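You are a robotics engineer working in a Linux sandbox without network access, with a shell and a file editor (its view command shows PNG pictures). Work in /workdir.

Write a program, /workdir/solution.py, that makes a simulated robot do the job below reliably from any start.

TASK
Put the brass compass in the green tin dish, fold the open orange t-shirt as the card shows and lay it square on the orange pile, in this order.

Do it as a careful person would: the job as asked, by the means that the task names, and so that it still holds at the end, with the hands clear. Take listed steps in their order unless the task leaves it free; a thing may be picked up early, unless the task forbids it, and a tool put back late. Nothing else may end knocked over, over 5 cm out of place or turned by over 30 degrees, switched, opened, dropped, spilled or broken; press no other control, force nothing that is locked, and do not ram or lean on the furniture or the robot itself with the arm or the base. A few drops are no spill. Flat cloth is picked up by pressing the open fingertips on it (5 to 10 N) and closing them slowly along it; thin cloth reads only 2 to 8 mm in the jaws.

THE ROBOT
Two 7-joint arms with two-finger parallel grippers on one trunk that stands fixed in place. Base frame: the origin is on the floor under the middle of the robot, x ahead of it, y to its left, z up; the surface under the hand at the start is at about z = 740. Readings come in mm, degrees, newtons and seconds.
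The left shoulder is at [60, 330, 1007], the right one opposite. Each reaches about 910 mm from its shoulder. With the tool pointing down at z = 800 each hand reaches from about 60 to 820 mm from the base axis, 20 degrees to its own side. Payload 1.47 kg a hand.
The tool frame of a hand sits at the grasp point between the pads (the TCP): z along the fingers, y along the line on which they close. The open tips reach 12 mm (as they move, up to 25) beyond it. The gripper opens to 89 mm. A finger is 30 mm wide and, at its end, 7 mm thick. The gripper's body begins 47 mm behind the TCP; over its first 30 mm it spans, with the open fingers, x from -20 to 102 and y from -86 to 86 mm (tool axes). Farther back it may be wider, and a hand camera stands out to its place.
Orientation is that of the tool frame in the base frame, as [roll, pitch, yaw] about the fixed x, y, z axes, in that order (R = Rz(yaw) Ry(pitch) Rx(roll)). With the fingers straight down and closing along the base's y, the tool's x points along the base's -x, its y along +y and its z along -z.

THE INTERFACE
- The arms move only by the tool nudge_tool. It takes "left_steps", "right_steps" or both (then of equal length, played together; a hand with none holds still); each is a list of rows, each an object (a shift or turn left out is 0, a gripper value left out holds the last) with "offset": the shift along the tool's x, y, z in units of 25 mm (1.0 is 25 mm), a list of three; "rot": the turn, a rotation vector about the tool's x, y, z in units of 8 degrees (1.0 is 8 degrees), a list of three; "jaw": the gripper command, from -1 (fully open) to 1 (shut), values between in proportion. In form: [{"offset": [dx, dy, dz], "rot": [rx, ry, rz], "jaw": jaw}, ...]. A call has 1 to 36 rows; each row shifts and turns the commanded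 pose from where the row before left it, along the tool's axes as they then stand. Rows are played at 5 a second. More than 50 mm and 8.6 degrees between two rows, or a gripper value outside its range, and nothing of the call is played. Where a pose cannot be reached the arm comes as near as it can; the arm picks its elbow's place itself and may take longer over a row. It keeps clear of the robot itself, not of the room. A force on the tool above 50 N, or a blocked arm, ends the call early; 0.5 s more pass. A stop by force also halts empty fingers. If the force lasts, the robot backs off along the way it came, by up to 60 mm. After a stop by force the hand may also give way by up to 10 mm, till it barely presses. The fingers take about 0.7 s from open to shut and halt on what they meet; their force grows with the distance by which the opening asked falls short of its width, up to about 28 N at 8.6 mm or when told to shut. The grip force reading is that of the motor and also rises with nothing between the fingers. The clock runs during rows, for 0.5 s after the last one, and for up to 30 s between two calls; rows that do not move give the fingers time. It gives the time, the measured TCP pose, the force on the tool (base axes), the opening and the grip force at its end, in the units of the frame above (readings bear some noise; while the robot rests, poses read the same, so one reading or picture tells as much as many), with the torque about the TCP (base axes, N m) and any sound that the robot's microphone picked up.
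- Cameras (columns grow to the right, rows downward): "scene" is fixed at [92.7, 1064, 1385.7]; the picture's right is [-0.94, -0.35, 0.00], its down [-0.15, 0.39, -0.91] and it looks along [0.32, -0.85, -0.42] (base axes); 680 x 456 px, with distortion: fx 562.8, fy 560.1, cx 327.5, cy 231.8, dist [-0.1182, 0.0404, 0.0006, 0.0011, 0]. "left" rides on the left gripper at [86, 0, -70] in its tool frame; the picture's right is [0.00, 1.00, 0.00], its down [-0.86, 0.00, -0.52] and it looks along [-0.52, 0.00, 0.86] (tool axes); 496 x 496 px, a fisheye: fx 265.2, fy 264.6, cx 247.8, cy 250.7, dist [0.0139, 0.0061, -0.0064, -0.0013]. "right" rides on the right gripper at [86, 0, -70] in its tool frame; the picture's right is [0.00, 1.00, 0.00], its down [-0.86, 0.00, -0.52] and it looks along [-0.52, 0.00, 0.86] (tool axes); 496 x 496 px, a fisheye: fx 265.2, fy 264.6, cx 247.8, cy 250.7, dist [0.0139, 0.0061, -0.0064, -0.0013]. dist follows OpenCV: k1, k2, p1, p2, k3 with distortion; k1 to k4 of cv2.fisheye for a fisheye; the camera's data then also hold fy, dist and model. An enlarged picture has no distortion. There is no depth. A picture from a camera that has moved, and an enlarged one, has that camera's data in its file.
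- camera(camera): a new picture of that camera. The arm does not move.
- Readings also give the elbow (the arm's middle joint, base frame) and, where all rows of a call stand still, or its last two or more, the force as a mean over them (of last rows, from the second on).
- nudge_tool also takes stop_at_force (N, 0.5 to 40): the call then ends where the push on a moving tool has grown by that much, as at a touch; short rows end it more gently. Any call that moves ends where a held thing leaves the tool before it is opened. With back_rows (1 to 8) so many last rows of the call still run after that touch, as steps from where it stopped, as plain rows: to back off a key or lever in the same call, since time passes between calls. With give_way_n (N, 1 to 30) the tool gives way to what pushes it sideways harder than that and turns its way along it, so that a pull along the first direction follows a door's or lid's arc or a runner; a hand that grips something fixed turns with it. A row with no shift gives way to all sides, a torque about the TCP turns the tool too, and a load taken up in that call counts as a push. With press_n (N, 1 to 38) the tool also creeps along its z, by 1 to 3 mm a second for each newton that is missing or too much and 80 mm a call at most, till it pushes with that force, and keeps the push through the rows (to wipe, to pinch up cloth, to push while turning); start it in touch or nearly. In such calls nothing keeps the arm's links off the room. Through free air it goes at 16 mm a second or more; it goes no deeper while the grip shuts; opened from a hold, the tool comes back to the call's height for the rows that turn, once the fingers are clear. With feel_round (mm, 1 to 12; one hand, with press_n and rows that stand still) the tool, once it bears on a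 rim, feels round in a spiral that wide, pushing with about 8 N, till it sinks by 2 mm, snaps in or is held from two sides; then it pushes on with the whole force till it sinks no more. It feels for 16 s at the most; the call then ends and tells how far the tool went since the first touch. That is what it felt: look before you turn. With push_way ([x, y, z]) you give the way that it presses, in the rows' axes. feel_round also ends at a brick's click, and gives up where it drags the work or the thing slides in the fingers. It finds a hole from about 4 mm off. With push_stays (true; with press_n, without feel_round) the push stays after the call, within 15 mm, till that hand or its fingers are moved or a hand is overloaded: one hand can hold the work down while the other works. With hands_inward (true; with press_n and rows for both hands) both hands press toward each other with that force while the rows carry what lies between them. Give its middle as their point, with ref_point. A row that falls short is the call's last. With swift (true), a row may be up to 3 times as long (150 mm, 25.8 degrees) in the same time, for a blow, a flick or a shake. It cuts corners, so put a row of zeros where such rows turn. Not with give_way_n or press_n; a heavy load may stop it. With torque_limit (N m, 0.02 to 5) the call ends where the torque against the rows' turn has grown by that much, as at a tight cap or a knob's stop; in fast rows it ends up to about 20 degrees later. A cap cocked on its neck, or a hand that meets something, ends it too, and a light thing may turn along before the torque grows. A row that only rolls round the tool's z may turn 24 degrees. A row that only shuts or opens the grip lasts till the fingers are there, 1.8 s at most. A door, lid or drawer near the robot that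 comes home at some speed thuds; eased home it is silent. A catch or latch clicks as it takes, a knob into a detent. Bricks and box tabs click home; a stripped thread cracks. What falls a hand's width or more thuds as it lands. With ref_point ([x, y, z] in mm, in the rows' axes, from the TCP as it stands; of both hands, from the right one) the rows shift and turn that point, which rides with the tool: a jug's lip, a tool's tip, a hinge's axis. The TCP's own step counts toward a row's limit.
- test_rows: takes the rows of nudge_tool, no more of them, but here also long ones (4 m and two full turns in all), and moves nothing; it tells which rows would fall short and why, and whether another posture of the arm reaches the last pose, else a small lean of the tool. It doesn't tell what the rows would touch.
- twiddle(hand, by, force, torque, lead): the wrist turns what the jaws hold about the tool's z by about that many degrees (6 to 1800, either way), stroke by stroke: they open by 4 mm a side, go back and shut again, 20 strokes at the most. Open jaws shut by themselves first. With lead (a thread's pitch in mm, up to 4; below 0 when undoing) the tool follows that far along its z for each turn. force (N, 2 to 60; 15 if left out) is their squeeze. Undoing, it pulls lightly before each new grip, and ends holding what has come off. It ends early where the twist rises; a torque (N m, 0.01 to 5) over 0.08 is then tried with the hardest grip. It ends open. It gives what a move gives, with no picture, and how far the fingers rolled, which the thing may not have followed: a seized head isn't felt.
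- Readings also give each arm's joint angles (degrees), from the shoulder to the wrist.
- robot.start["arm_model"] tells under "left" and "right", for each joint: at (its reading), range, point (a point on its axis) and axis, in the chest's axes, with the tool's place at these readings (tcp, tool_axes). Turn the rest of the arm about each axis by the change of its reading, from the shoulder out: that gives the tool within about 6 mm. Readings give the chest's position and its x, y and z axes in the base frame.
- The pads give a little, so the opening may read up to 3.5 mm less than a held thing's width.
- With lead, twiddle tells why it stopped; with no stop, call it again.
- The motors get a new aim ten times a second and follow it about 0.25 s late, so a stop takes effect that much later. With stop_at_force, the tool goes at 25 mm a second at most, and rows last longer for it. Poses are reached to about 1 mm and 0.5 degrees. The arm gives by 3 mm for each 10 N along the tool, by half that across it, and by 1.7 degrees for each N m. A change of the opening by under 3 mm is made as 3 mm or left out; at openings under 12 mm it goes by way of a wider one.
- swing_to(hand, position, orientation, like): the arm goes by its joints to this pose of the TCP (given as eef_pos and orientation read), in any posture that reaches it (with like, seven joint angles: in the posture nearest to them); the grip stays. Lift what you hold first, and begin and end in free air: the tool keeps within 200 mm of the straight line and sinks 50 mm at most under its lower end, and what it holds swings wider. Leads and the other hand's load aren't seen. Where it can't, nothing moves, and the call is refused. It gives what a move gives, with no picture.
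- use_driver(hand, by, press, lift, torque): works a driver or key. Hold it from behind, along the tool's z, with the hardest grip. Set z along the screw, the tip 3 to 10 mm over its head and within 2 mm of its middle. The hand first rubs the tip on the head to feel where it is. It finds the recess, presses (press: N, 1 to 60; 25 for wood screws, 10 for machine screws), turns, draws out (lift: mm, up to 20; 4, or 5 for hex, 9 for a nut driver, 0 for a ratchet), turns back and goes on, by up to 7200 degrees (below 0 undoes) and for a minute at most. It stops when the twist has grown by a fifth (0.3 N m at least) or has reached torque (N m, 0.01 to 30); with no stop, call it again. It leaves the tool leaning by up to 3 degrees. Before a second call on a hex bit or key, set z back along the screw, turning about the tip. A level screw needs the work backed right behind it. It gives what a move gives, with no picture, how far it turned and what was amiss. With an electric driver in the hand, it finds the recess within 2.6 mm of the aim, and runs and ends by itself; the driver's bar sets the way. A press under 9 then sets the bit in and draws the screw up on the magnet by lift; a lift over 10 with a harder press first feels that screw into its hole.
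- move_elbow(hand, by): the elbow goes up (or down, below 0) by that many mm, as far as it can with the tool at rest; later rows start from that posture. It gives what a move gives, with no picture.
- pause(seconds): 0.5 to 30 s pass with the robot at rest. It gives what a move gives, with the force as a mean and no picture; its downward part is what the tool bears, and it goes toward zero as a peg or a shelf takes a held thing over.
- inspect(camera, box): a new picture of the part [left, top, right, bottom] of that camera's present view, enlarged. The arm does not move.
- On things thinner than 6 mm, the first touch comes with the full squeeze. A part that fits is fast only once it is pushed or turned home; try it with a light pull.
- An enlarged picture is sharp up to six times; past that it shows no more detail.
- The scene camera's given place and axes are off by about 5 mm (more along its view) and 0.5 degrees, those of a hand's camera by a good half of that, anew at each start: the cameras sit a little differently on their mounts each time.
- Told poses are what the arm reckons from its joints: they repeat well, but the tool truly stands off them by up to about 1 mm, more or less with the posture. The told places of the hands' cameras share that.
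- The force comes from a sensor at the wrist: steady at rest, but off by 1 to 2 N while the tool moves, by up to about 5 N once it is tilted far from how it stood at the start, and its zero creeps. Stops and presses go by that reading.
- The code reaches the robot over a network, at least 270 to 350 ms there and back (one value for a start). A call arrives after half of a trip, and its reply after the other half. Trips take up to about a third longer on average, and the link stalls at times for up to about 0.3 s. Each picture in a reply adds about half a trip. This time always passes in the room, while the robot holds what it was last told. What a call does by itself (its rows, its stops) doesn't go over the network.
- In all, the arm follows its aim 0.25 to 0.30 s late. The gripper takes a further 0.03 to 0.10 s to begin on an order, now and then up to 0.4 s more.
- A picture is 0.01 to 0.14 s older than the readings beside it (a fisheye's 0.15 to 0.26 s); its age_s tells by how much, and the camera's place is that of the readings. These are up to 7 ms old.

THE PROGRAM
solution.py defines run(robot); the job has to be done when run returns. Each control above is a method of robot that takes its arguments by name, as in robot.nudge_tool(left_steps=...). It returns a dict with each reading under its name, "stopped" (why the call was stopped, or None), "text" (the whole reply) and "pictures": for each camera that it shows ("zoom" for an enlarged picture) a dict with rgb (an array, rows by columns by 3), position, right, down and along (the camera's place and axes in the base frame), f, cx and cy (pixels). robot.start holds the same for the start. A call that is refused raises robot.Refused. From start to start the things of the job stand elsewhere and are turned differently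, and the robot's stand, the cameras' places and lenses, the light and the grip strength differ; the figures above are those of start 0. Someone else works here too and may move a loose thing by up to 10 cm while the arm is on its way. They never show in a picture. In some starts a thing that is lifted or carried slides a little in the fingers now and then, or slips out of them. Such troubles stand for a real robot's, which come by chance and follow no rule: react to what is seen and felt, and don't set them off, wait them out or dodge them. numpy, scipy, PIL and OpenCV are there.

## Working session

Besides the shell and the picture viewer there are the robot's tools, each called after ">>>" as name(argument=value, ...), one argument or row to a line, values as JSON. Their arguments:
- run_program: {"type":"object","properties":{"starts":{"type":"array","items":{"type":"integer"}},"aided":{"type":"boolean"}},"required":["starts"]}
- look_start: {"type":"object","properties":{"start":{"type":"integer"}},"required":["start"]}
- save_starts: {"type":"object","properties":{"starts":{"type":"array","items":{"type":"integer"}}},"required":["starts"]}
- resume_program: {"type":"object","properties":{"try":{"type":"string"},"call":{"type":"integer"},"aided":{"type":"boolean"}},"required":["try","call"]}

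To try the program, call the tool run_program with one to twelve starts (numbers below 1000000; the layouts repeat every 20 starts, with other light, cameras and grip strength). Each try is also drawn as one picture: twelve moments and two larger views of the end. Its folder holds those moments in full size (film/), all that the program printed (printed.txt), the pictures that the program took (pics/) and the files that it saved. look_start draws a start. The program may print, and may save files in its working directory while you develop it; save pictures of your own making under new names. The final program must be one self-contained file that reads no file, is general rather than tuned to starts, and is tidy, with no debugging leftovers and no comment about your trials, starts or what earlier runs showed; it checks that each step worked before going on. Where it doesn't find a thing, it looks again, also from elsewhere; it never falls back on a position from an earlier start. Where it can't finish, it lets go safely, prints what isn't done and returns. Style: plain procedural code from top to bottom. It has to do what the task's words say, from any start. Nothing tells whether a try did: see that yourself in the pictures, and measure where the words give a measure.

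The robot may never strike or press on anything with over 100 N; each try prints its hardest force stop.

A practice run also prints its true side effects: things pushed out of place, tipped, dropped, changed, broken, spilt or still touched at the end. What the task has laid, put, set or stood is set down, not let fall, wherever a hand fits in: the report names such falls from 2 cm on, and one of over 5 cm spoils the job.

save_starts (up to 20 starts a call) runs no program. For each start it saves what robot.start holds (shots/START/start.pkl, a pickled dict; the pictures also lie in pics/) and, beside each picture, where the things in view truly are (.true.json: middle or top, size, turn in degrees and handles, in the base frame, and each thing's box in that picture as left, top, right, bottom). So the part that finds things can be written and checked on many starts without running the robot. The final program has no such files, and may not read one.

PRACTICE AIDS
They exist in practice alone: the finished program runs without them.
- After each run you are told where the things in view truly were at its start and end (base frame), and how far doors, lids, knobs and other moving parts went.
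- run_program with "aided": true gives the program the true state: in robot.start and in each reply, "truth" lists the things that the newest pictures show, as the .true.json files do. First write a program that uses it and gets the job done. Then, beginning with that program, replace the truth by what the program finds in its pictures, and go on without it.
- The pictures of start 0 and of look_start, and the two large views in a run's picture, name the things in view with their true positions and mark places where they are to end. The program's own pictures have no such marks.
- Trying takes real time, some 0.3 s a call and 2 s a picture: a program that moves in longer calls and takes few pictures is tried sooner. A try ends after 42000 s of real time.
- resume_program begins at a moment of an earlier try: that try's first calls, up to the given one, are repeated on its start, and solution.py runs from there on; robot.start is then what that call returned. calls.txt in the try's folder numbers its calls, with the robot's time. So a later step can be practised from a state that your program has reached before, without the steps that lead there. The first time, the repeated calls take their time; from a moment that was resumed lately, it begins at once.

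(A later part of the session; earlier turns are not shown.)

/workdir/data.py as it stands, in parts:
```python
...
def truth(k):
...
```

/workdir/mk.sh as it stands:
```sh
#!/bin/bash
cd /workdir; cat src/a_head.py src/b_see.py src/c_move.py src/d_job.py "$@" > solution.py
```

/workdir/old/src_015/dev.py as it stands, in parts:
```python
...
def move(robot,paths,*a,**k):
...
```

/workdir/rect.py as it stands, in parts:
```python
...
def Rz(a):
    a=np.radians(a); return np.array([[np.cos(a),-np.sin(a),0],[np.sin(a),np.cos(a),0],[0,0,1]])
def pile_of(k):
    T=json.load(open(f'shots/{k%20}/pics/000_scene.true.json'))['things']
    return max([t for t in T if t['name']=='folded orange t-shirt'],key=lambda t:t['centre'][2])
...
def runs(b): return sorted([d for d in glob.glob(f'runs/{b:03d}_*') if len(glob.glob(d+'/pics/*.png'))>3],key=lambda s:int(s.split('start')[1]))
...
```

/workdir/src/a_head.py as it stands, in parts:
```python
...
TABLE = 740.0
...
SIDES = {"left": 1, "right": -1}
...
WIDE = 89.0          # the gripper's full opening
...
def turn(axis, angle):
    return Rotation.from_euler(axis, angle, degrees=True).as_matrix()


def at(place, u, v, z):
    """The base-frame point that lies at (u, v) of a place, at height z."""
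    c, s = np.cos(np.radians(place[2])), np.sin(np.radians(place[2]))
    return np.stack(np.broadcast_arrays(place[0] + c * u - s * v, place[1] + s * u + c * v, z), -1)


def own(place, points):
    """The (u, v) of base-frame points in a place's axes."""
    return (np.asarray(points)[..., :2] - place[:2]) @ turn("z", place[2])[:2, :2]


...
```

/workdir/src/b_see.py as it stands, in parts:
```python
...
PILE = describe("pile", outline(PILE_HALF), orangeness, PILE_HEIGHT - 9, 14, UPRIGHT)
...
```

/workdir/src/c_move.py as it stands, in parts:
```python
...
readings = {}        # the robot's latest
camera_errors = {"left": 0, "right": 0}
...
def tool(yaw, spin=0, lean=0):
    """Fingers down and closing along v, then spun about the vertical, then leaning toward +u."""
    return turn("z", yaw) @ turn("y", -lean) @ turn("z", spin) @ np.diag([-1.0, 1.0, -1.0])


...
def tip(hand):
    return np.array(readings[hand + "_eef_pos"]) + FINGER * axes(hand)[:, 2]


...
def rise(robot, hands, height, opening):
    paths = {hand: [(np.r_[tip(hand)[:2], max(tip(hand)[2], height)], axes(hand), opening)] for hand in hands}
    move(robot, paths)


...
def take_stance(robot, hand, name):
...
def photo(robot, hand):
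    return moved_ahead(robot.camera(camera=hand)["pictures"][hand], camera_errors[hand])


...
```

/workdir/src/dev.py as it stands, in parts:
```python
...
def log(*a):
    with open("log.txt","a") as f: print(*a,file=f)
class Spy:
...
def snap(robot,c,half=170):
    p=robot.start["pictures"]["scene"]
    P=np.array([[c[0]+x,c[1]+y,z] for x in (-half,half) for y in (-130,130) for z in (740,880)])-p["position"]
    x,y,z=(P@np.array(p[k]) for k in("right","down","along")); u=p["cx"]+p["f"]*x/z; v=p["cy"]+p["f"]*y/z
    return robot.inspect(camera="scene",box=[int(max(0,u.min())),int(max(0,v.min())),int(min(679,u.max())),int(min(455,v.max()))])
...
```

View /workdir/view/a.jpg

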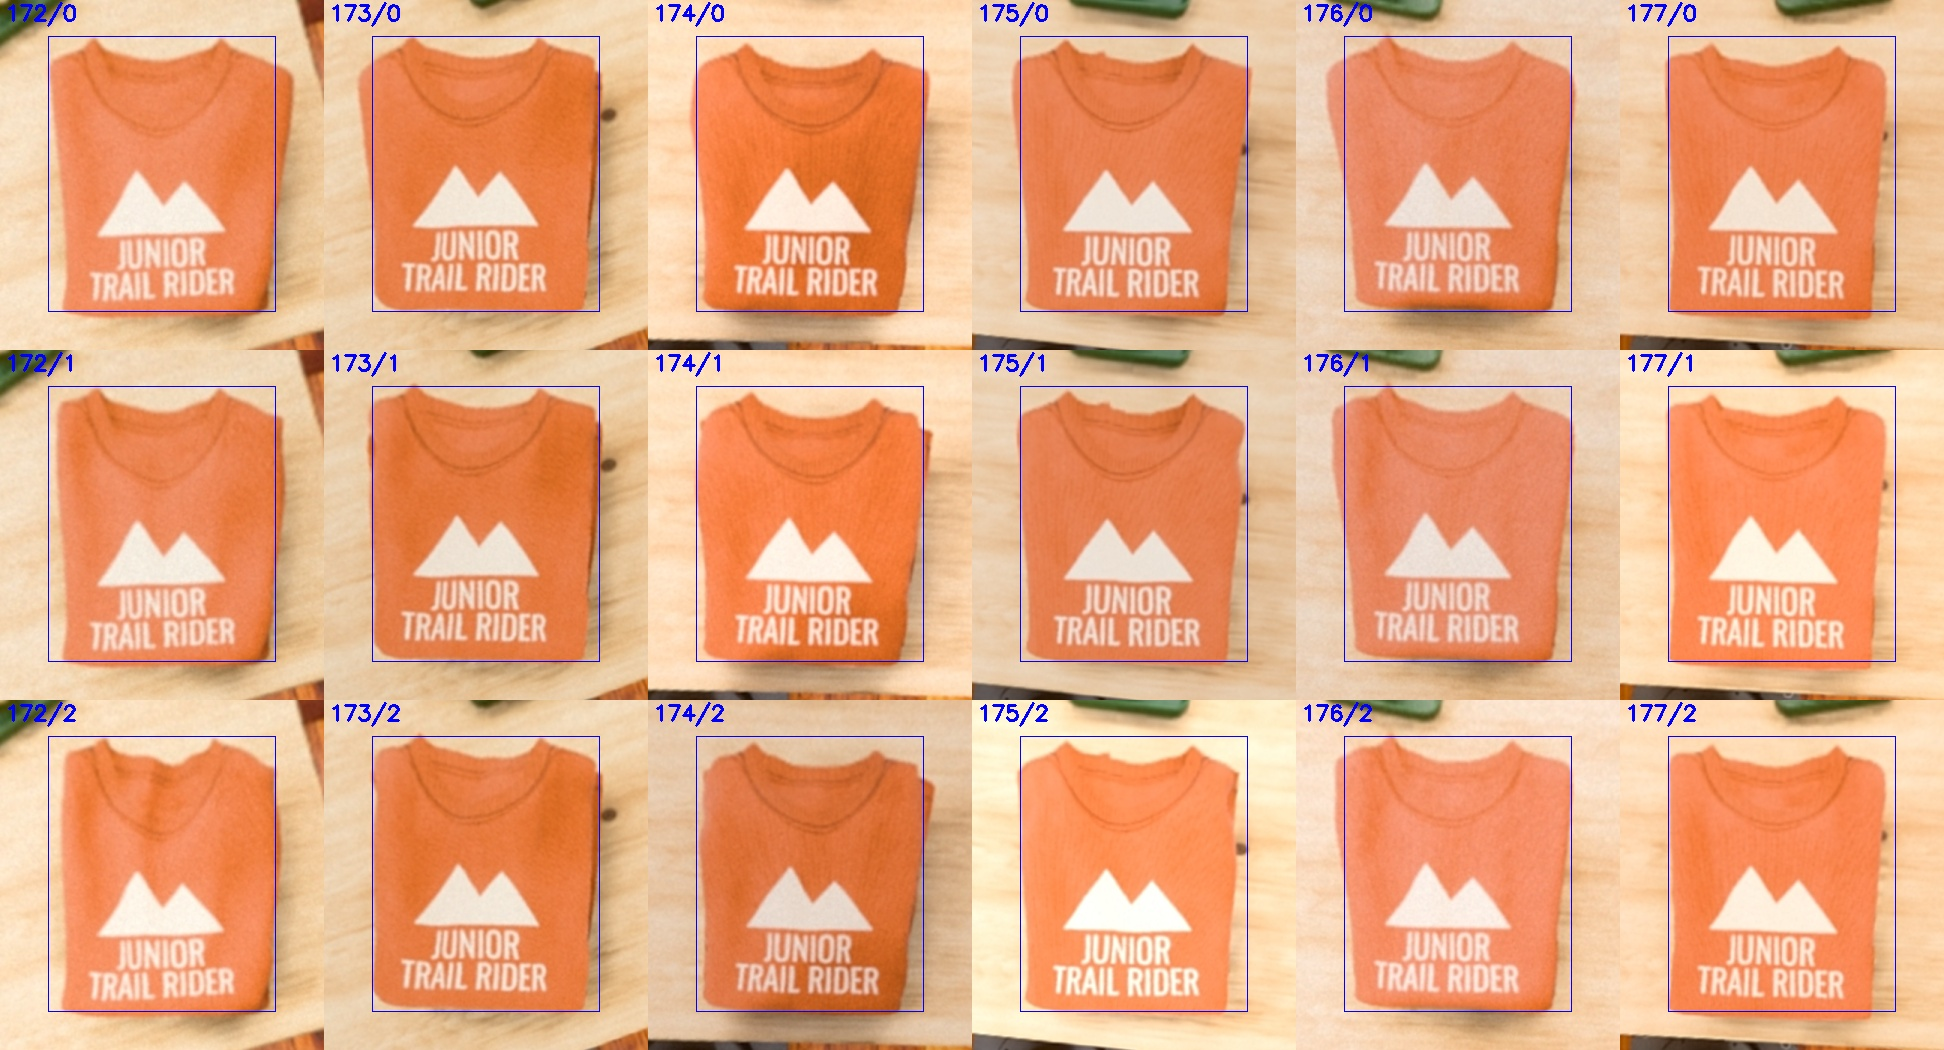

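View /workdir/view/b.jpg

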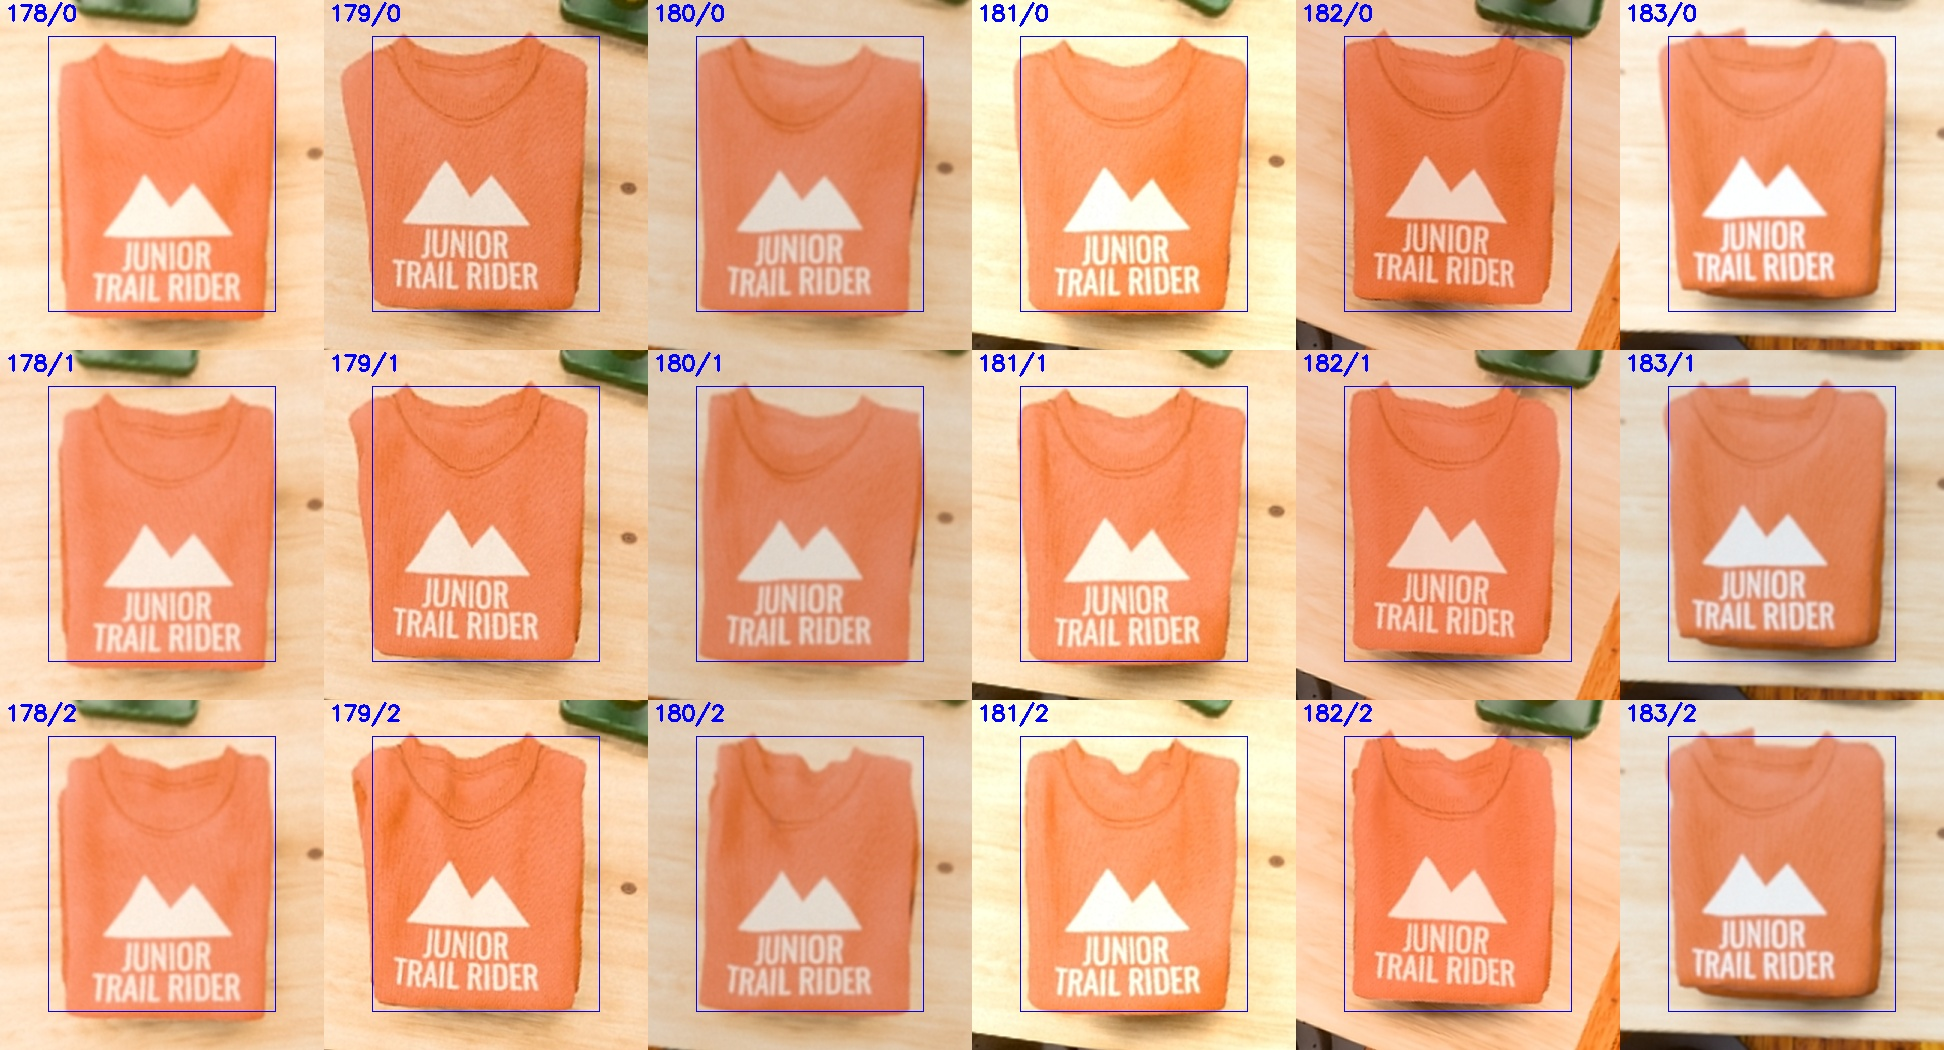

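```bash
cd /workdir
ls runs/028_start179/pics | tr '\n' ' '; ls runs/028_start179/film; tail -24 runs/028_start179/log.txt | cut -c1-230; for k in 172 173 174 175 176 177 178 179 180 181 182 183; do grep -h "   PILE" runs/028_start$k/log.txt; python - <<E
from rect import *
t=pile_of($k); print('      true',t['centre'],t['yaw']+90,t.get('size'))
E
done
```

```text
000_left.json 000_left.png 000_right.json 000_right.png 000_scene.json 000_scene.png 002_right.json 002_right.png 005_left.json 005_left.png 007_right.json 007_right.png 010_right.json 010_right.png 018_left.json 018_left.png 025_right.json 025_right.png 034_left.json 034_left.png 037_left.json 037_left.png 038_right.json 038_right.png 051_left.json 051_left.png 054_left.json 054_left.png 055_right.json 055_right.png 067_left.json 067_left.png 071_right.json 071_right.png 075_left.json 075_left.png 076_right.json 076_right.png 085_right.json 085_right.png 096_right.json 096_right.png 097_zoom.json 097_zoom.png 104_right.json 104_right.png 105_zoom.json 105_zoom.png 111_right.json 111_right.png 112_zoom.json 112_zoom.png 113_right.json 113_right.png 115_right.json 115_right.png 00_0s.png
01_13s.png
02_30s.png
03_42s.png
04_54s.png
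05_73s.png
06_88s.png
07_109s.png
08_125s.png
09_141s.png
10_175s.png
11_192s.png
72 run/fold_and_stack/take_stance t=161.8 real=3840 | l [ 420  199 1080] [ 180    0 -180] F[0 0 0] gap 88.8 g 0 | r [ 399 -180 1045] [ 180    0 -180] F[0 0 0] gap 88.3 g 0
   PILE 380.6 -157.0 10.4 780.7
73 check_stack/shot/move t=163.2 real=3843 | l [ 450  150 1064] [-180    0 -180] F[0 0 0] gap 88.8 g 0 | r [ 381 -157 1065] [180   0 180] F[0 0 1] gap 88.3 g 0
74 check_stack/shot/photo camera {'camera': 'right'}
75 check_stack/shot/snap inspect {'camera': 'scene', 'box': [228, 153, 459, 305]}
   SHOT 0 top 811.0 corners [[105.0, 60.0], [97.0, -20.0], [37.0, 54.0], [59.0, -23.0]]
76 check_stack/push/move t=167.5 real=3855 | l [402  29 799] [-180    0 -170] F[0 0 0] gap 88.8 g 0 | r [ 465 -325  800] [-180    0 -170] F[0 0 0] gap 88.3 g 0
77 check_stack/push/move t=170.9 real=3910 | l [405  17 800] [-180    0 -170] F[0 0 0] gap 88.8 g 0 | r [ 465 -310  800] [-180    0 -170] F[0 0 0] gap 88.3 g 0
78 check_stack/push/move t=172.4 real=3918 | l [406  15 916] [ 180    0 -170] F[0 0 0] gap 88.8 g 0 | r [ 464 -309  916] [-180    0 -170] F[0 0 0] gap 88.3 g 0
79 check_stack/shot/move t=175.5 real=3924 | l [ 450  149 1066] [180   0 180] F[0 0 0] gap 88.8 g 0 | r [ 381 -158 1065] [-180    0 -180] F[0 0 1] gap 88.3 g 0
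80 check_stack/shot/photo camera {'camera': 'right'}
81 check_stack/shot/snap inspect {'camera': 'scene', 'box': [228, 153, 459, 305]}
   SHOT 1 top 815.0 corners [[106.0, 60.0], [97.0, -21.0], [37.0, 53.0], [59.0, -23.0]]
82 check_stack/push/move t=180.3 real=3936 | l [401  29 800] [-180    0 -170] F[0 0 0] gap 88.8 g 0 | r [ 466 -322  799] [ 180    0 -169] F[0 0 0] gap 88.3 g 0
83 check_stack/push/move t=183.6 real=3991 | l [407   6 800] [-180    0 -170] F[0 0 0] gap 88.8 g 0 | r [ 463 -300  799] [-180    0 -170] F[0 0 0] gap 88.3 g 0
84 check_stack/push/move t=185.2 real=4023 | l [407   6 916] [-180    0 -170] F[0 0 0] gap 88.8 g 0 | r [ 463 -300  916] [-180    0 -170] F[0 0 0] gap 88.3 g 0
85 check_stack/shot/move t=188.1 real=4032 | l [ 450  148 1065] [ 180    0 -180] F[0 0 0] gap 88.8 g 0 | r [ 382 -158 1064] [180   0 180] F[0 0 0] gap 88.3 g 0
86 check_stack/shot/photo camera {'camera': 'right'}
87 check_stack/shot/snap inspect {'camera': 'scene', 'box': [228, 153, 459, 305]}
   SHOT 2 top 817.0 corners [[106.0, 56.0], [96.0, -20.0], [37.0, 50.0], [58.0, -22.0]]
88 check_stack/views/photo camera {'camera': 'right'}
89 look_at_right_side/views/move t=191.7 real=4046 | l [ 450  148 1065] [ 180    0 -180] F[0 0 0] gap 88.8 g 0 | r [ 399 -179 1045] [180   0 180] F[0 0 1] gap 88.3 g 0
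90 look_at_right_side/views/photo camera {'camera': 'right'}
   locate dish [ 599.1 -264.    -5.7]
   PILE 366.2 -180.6 -15.5 777.8
      true [366.0, -174.0, 771.0] -16.0 [189.0, 229.0, 21.0]
   PILE 426.4 -124.6 -20.3 780.3
      true [425.0, -122.0, 771.0] -20.0 [189.0, 229.0, 21.0]
   PILE 347.7 -275.0 0.3 780.0
      true [349.0, -275.0, 771.0] 1.0 [189.0, 229.0, 21.0]
   PILE 355.6 -146.8 6.2 778.9
      true [356.0, -148.0, 771.0] 6.0 [189.0, 229.0, 21.0]
   PILE 396.0 -228.2 3.0 780.9
      true [393.0, -226.0, 771.0] 3.0 [189.0, 229.0, 21.0]
   PILE 339.6 -157.3 3.1 780.1
      true [343.0, -154.0, 771.0] 3.0 [189.0, 229.0, 21.0]
   PILE 431.0 -206.3 -5.7 780.3
      true [431.0, -200.0, 771.0] -6.0 [189.0, 229.0, 21.0]
   PILE 380.6 -157.0 10.4 780.7
      true [383.0, -159.0, 771.0] 10.0 [189.0, 229.0, 21.0]
   PILE 416.4 -126.9 6.6 780.1
      true [415.0, -123.0, 771.0] 7.0 [189.0, 229.0, 21.0]
   PILE 357.5 -213.0 8.6 781.0
      true [359.0, -213.0, 771.0] 8.0 [189.0, 229.0, 21.0]
   PILE 430.8 -263.5 22.3 780.5
      true [431.0, -269.0, 771.0] 22.0 [189.0, 229.0, 21.0]
   PILE 453.9 -238.9 1.7 780.0
      true [450.0, -244.0, 771.0] 2.0 [189.0, 229.0, 21.0]
```

View /workdir/view/c.jpg

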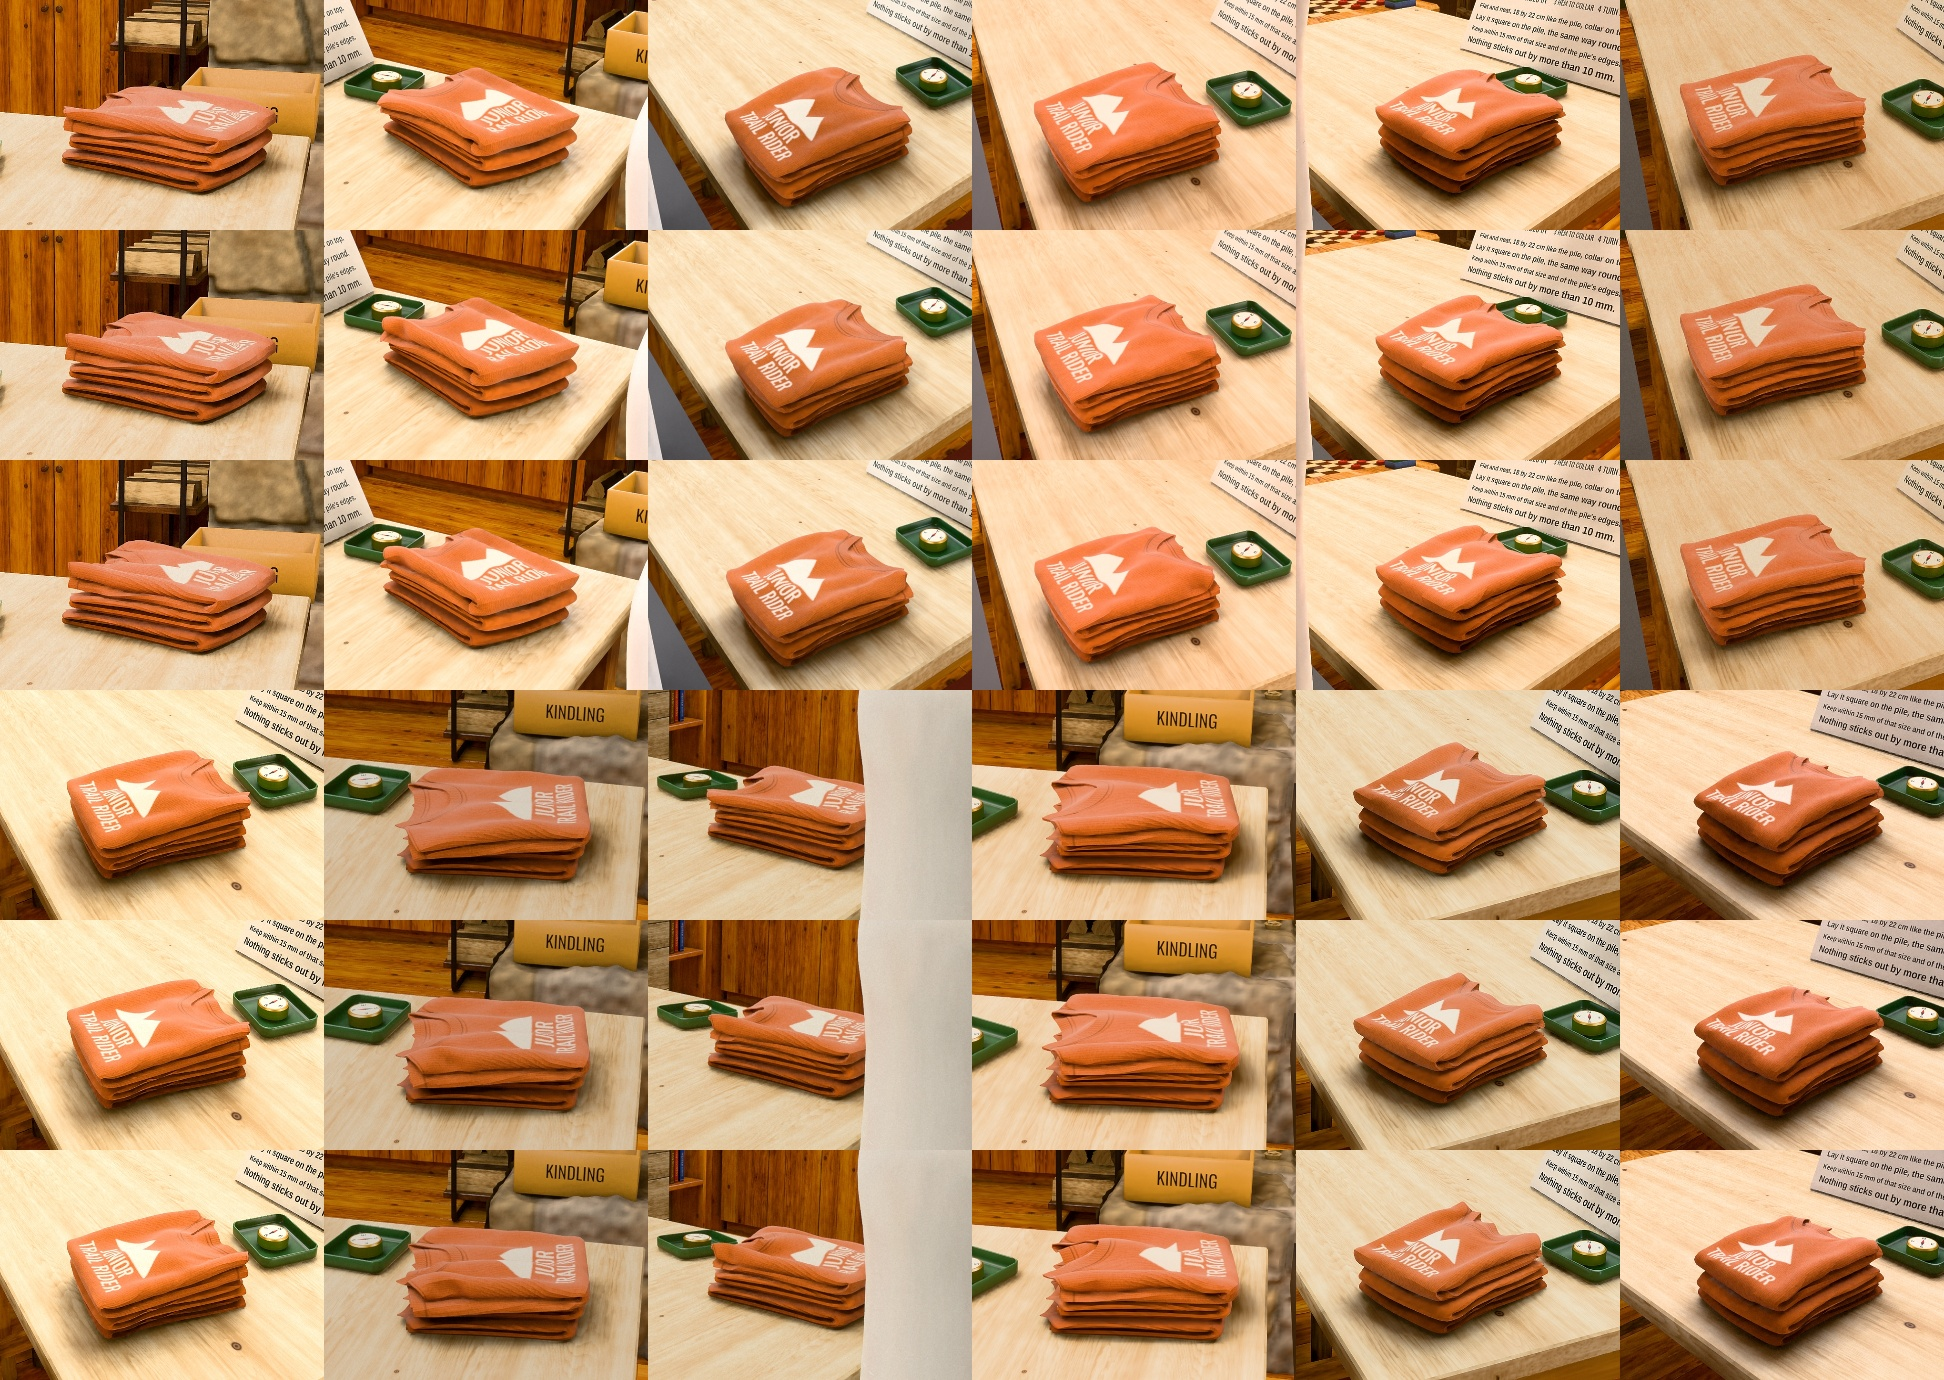

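```bash
cd /workdir; python - <<'E'
import cv2,numpy as np
d='runs/028_start179/'
a=[cv2.imread(d+'pics/'+f) for f in('071_right.png','075_left.png','076_right.png','096_right.png')]
b=[cv2.resize(cv2.imread(d+'film/'+f),(992,665)) for f in('09_141s.png','10_175s.png')]
cv2.imwrite('view/a.jpg',np.vstack([np.hstack(a),np.hstack(b)]))
E
```

```text
(no output)
```

View /workdir/view/a.jpg

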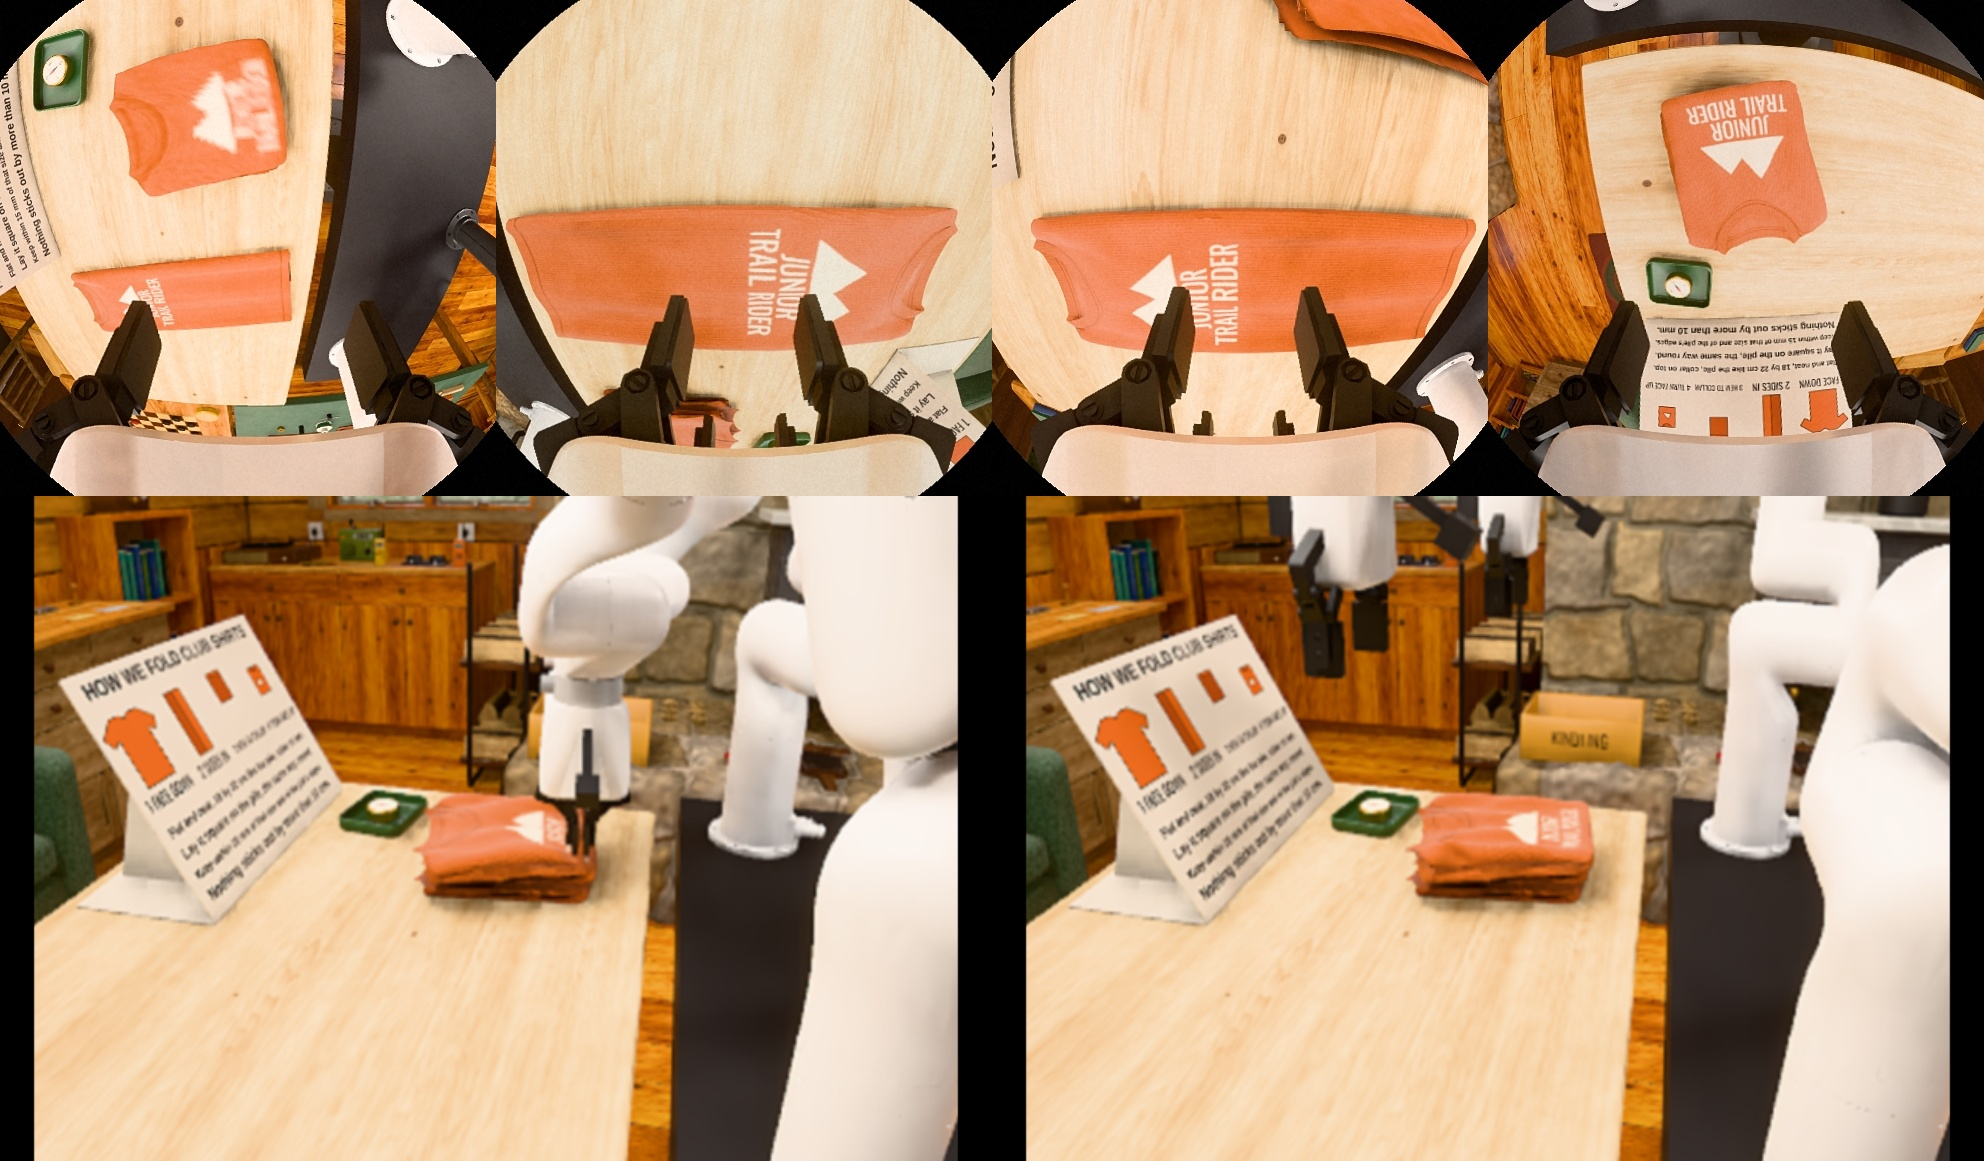

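```bash
cd /workdir; for k in 172 173 174 176 179; do echo $k $(grep -h "fold_and_stack/rise" runs/028_start$k/log.txt | cut -c1-50) $(grep -h "CAMERA" runs/028_start$k/log.txt) $(grep -h "locate pile" runs/028_start$k/log.txt| tr '\n' ' '); done
cat > t24.py <<'E'
# pile estimate errors: first (down) and across, in true pile axes
import re,sys
from rect import *
R=[]
for b in (20,28):
  for d in runs(b):
    k=int(d.split('start')[1]); t=pile_of(k); L=open(d+'/log.txt').read()
    P=[np.array(x.split(),float) for x in re.findall(r'locate pile \[(.*?)\]',L)]
    a=P[0]; i=L.index('find/views'); c=np.array(re.findall(r'locate pile \[(.*?)\]',L[i:])[0].split(),float); h=P[-1]
    f=lambda p: np.r_[(p[:2]-t['centre'][:2])@Rz(t['yaw']+90)[:2,:2],p[2]-t['yaw']-90]
    R.append(np.r_[f(a),f(c),f(h)]); print(k,np.round(R[-1],1))
R=np.array(R); print(R.mean(0).round(1),R.std(0).round(1)); print('avg v sd',((R[:,1]+R[:,4])/2).std(),((R[:,1]+R[:,4])/2).mean(), 'u',((R[:,0]+R[:,3])/2).std())
E
python t24.py
```

```text
172 70 fold_and_stack/rise/move t=144.4 real=3707 | l CAMERA {'left': -2, 'right': -10} locate pile [ 361.1 -173. -15.6] locate pile [ 361. -173.2 -15.4] locate pile [ 366.2 -180.6 -15.5] locate pile [ 365.4 -176.9 -15. ]
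173 70 fold_and_stack/rise/move t=153.0 real=3526 | l CAMERA {'left': 0, 'right': -4} locate pile [ 423.6 -122.3 -20.3] locate pile [ 423.1 -122.2 -20.3] locate pile [ 426.4 -124.6 -20.3] locate pile [ 427.2 -119.6 -19.3]
174 70 fold_and_stack/rise/move t=148.1 real=3237 | l CAMERA {'left': -4, 'right': 4} locate pile [ 3.486e+02 -2.723e+02 1.000e-01] locate pile [ 3.488e+02 -2.716e+02 2.000e-01] locate pile [ 3.477e+02 -2.750e+02 3.000e-01] locate pile [ 356.2 -272.6 -0.4]
176 70 fold_and_stack/rise/move t=144.4 real=3701 | l CAMERA {'left': 2, 'right': 2} locate pile [ 390.6 -226.6 2.7] locate pile [ 391. -226.7 2.7] locate pile [ 396. -228.2 3. ] locate pile [ 400.9 -229.2 2.9]
179 70 fold_and_stack/rise/move t=148.2 real=3812 | l CAMERA {'left': 6, 'right': 0} locate pile [ 386. -156.1 10.4] locate pile [ 385.9 -156.1 10.4] locate pile [ 380.6 -157. 10.4] locate pile [ 380.6 -153.7 11.2]
1012 [-3.7 -3.   0.4  4.  -5.6  0.3  4.  -2.9  0.8]
1013 [-1.9 -0.5 -0.1  2.8 -1.9  0.   1.1  0.4  0.8]
1014 [ 6.   5.1 -0.4  0.6  5.3 -0.4  9.8  5.1 -0.9]
1015 [ 1.5 -2.7  0.4  4.7  0.   0.4  8.9  0.5 -0.4]
1016 [0.9 0.2 0.1 1.8 1.4 0.3 6.  0.6 0.3]
1017 [ 0.8  1.4  0.6 -0.4 -0.3  0.5  8.2 -0.   0. ]
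1018 [ 3.1 -1.4 -0.2  3.   3.5 -0.1  2.7  8.3  1.4]
1019 [ 3.4  2.8  0.5 -0.6  3.   0.5  0.6  4.   1.1]
1020 [ 0.6  2.2 -0.2  0.8 -0.8 -0.3  1.3  1.5  0.4]
1021 [4.2 1.5 0.5 2.1 2.5 0.7 8.1 2.5 0.1]
1022 [ 3.9  5.1  0.2 -0.7  6.6  0.5  9.4  3.   0.1]
1023 [-0.6 -1.  -0.4  3.4 -0.3 -0.1  3.4 -0.3 -0.1]
172 [-5.  -0.4  0.4  2.  -6.3  0.5  0.2 -3.   1. ]
173 [-1.2 -0.8 -0.3  2.2 -2.  -0.3  1.2  3.   0.7]
174 [-0.4  2.7 -0.9 -1.3  0.  -0.7  7.2  2.3 -1.4]
175 [ 1.6  2.5  0.3 -0.3  1.2  0.2  4.1  2.1 -0.7]
176 [-2.4 -0.5 -0.3  2.9 -2.4  0.   7.7 -3.6 -0.1]
177 [-3.2  6.5  0.3 -3.6 -3.1  0.1  6.3 -2.3 -1.2]
178 [-6.5  2.2  0.   0.7 -6.3  0.3  3.8 -4.7  0.1]
179 [ 3.5  2.3  0.4 -2.   2.4  0.4 -1.4  5.6  1.2]
180 [-3.4 -0.3 -0.1  0.9 -4.  -0.4  1.1 -1.4  0.6]
181 [ 1.2  2.7  0.5 -1.5  0.2  0.6  1.9  1.1  0.3]
182 [ 3.4  4.4  0.3  1.9  5.2  0.3 10.1  3.1  0. ]
183 [ 2.6 -1.3 -0.7  4.1  5.  -0.3  4.1  5.  -0.3]
[0.3 1.2 0.1 1.1 0.1 0.1 4.6 1.2 0.2] [3.1 2.5 0.4 2.1 3.6 0.4 3.4 3.2 0.7]
avg v sd 2.52619969750712 0.6971299689329675 u 1.8108223988628274
```

```bash
cd /workdir; cat > exp/s2.py <<'E'


# ---- experiment (resume at call 70 of batch 028): side pushes
KNOWN={144.4:None}
TAB=[((366.2,-180.6,-15.5),(361.,-173.2,-15.4),777.8,-10),((426.4,-124.6,-20.3),(423.1,-122.2,-20.3),780.3,-4),((347.7,-275.,.3),(348.8,-271.6,.2),780.,4),
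     ((396.,-228.2,3.),(391.,-226.7,2.7),780.9,2),((380.6,-157.,10.4),(385.9,-156.1,10.4),780.7,0)]
def shot(robot,pile,tag):
    move(robot,{"left":[(np.array([450,150,TABLE+300.]),tool(0),WIDE)],"right":[(np.array([np.clip(pile[0],300,620),pile[1],TABLE+300.]),tool(0),WIDE)]})
    p=photo(robot,"right"); import pickle; pickle.dump({k:v for k,v in p.items()},open("shot_%s.pkl"%tag,"wb"))
    z=snap(robot,pile); cv2.imwrite("side_%s.png"%tag,z["pictures"]["zoom"]["rgb"][...,::-1]); t=robot.truth.get("orange t-shirt")
    if t: log("   SHOT",tag,"top",t["top_z"],"corners",np.round(own(pile,t["own_corners"])).tolist())
def push(robot,pile,top,u,pts,tilt=0):
    def path(*pts):
        out={}
        for h in SIDES:
            R=turn("z",pile[2])@turn("x",-SIDES[h]*tilt)@turn("z",-pile[2])@tool(pile[2])
            out[h]=[(at(pile,u,SIDES[h]*v,top+z)+SIDES[h]*51.5*R[:,1]+13*R[:,2],R,WIDE) for v,z in pts]
        return out
    move(robot,path((130,max(tip("left")[2]-top+13,0) and min(max(tip("left")[2]-top+13,pts[0][1]),110)),(130,pts[0][1])))
    move(robot,path(*pts),step=8)
def leave(robot): rise(robot,SIDES,TABLE+160,WIDE)
def run(robot):
    robot=Spy(robot); readings.update(robot.start)
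    mid=(tip("left")+tip("right"))[:2]/2
    a,b,top,e=min(TAB,key=lambda r:np.linalg.norm(mid-r[0][:2])); camera_errors["right"]=e; pile=(np.array(a)+b)/2
    log("VARIANT",NAME); log("   PILE",*np.round(pile,1),top)
    take_stance(robot,"left","down"); take_stance(robot,"right","down")
    for i,seq in enumerate(SEQS):
        for args in seq: push(robot,pile,top,*args)
        leave(robot); shot(robot,pile,i)
NAME="A"
SEQS=[[(74,[(115,-14),(94,-14),(92,2),(82,2),(82,2),(112,2)])]]
E
./mk.sh src/dev.py exp/s2.py
```

```text
(no output)
```

>>> resume_program(
  try="028_start179",
  call=70,
  aided=true,
)

```text
start 179: the program crashed; ended at 174 s after 8 calls; force stops 0; side effects: none; picture: runs/029_start179/film.png
truly, at the start (base frame, mm): brass compass middle [378.0, -155.0, 791.0], turned -56.0 degrees; compass dish top [594.0, -264.0, 744.0], turned -96.0 degrees; orange t-shirt middle [471.0, 216.0, 742.0], its own corners (two of the hem, then the upper outer ends) [[221.0, 353.0, 742.0], [262.0, 22.0, 742.0], [616.0, -21.0, 743.0], [554.0, 480.0, 743.0]], the middle of its top edge [672.0, 241.0, 742.0], 100% lying open; folded orange t-shirt middle [383.0, -159.0, 771.0], turned -80.0 degrees; folded orange t-shirt middle [394.0, -147.0, 750.0], turned -82.0 degrees; green tin dish middle [594.0, -264.0, 750.0], turned -96.0 degrees; folding card middle [787.0, -142.0, 873.0], turned -88.0 degrees
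truly, at the end (base frame, mm): brass compass middle [596.0, -265.0, 753.0], turned -62.0 degrees; compass dish top [594.0, -264.0, 744.0], turned -96.0 degrees; orange t-shirt middle [374.0, -145.0, 794.0], its own corners (two of the hem, then the upper outer ends) [[474.0, -80.0, 794.0], [479.0, -158.0, 795.0], [407.0, -96.0, 795.0], [442.0, -168.0, 794.0]], the middle of its top edge [478.0, -128.0, 788.0], 27% lying open; folded orange t-shirt middle [382.0, -158.0, 771.0], turned -80.0 degrees; folded orange t-shirt middle [394.0, -147.0, 750.0], turned -82.0 degrees; green tin dish middle [594.0, -264.0, 750.0], turned -96.0 degrees
Traceback (most recent call last):
  File "solution.py", line 860, in run
    leave(robot); shot(robot,pile,i)
                  ~~~~^^^^^^^^^^^^^^
  File "solution.py", line 840, in shot
    z=snap(robot,pile); cv2.imwrite("side_%s.png"%tag,z["pictures"]["zoom"]["rgb"][...,::-1]); t=robot.truth.get("orange t-shirt")
  File "solution.py", line 810, in snap
    p=robot.start["pictures"]["scene"]
      ~~~~~~~~~~~~~~~~~~~~~~~^^^^^^^^^
KeyError: 'scene'
```

>>> resume_program(
  try="028_start173",
  call=70,
  aided=true,
)

```text
start 173: the program crashed; ended at 179 s after 8 calls; force stops 0; side effects: none; picture: runs/030_start173/film.png
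truly, at the start (base frame, mm): brass compass middle [422.0, -116.0, 791.0], turned -86.0 degrees; compass dish top [644.0, -216.0, 744.0], turned -84.0 degrees; orange t-shirt middle [521.0, 266.0, 742.0], its own corners (two of the hem, then the upper outer ends) [[271.0, 403.0, 742.0], [311.0, 72.0, 742.0], [666.0, 29.0, 743.0], [604.0, 531.0, 743.0]], the middle of its top edge [722.0, 291.0, 742.0], 100% lying open; green tin dish middle [644.0, -216.0, 750.0], turned -84.0 degrees; folded orange t-shirt middle [425.0, -122.0, 771.0], turned -110.0 degrees; folded orange t-shirt middle [434.0, -119.0, 750.0], turned -113.0 degrees; folding card middle [826.0, -103.0, 873.0], turned -89.0 degrees
truly, at the end (base frame, mm): brass compass middle [643.0, -219.0, 753.0], turned -81.0 degrees; compass dish top [644.0, -216.0, 744.0], turned -84.0 degrees; orange t-shirt middle [421.0, -117.0, 794.0], its own corners (two of the hem, then the upper outer ends) [[534.0, -123.0, 789.0], [499.0, -192.0, 792.0], [462.0, -158.0, 788.0], [466.0, -128.0, 787.0]], the middle of its top edge [524.0, -150.0, 788.0], 28% lying open; folded orange t-shirt middle [424.0, -122.0, 771.0], turned -112.0 degrees; folded orange t-shirt middle [434.0, -118.0, 750.0], turned -113.0 degrees; green tin dish middle [644.0, -216.0, 750.0], turned -84.0 degrees
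Traceback (most recent call last):
  File "solution.py", line 860, in run
    leave(robot); shot(robot,pile,i)
                  ~~~~^^^^^^^^^^^^^^
  File "solution.py", line 840, in shot
    z=snap(robot,pile); cv2.imwrite("side_%s.png"%tag,z["pictures"]["zoom"]["rgb"][...,::-1]); t=robot.truth.get("orange t-shirt")
  File "solution.py", line 810, in snap
    p=robot.start["pictures"]["scene"]
      ~~~~~~~~~~~~~~~~~~~~~~~^^^^^^^^^
KeyError: 'scene'
```

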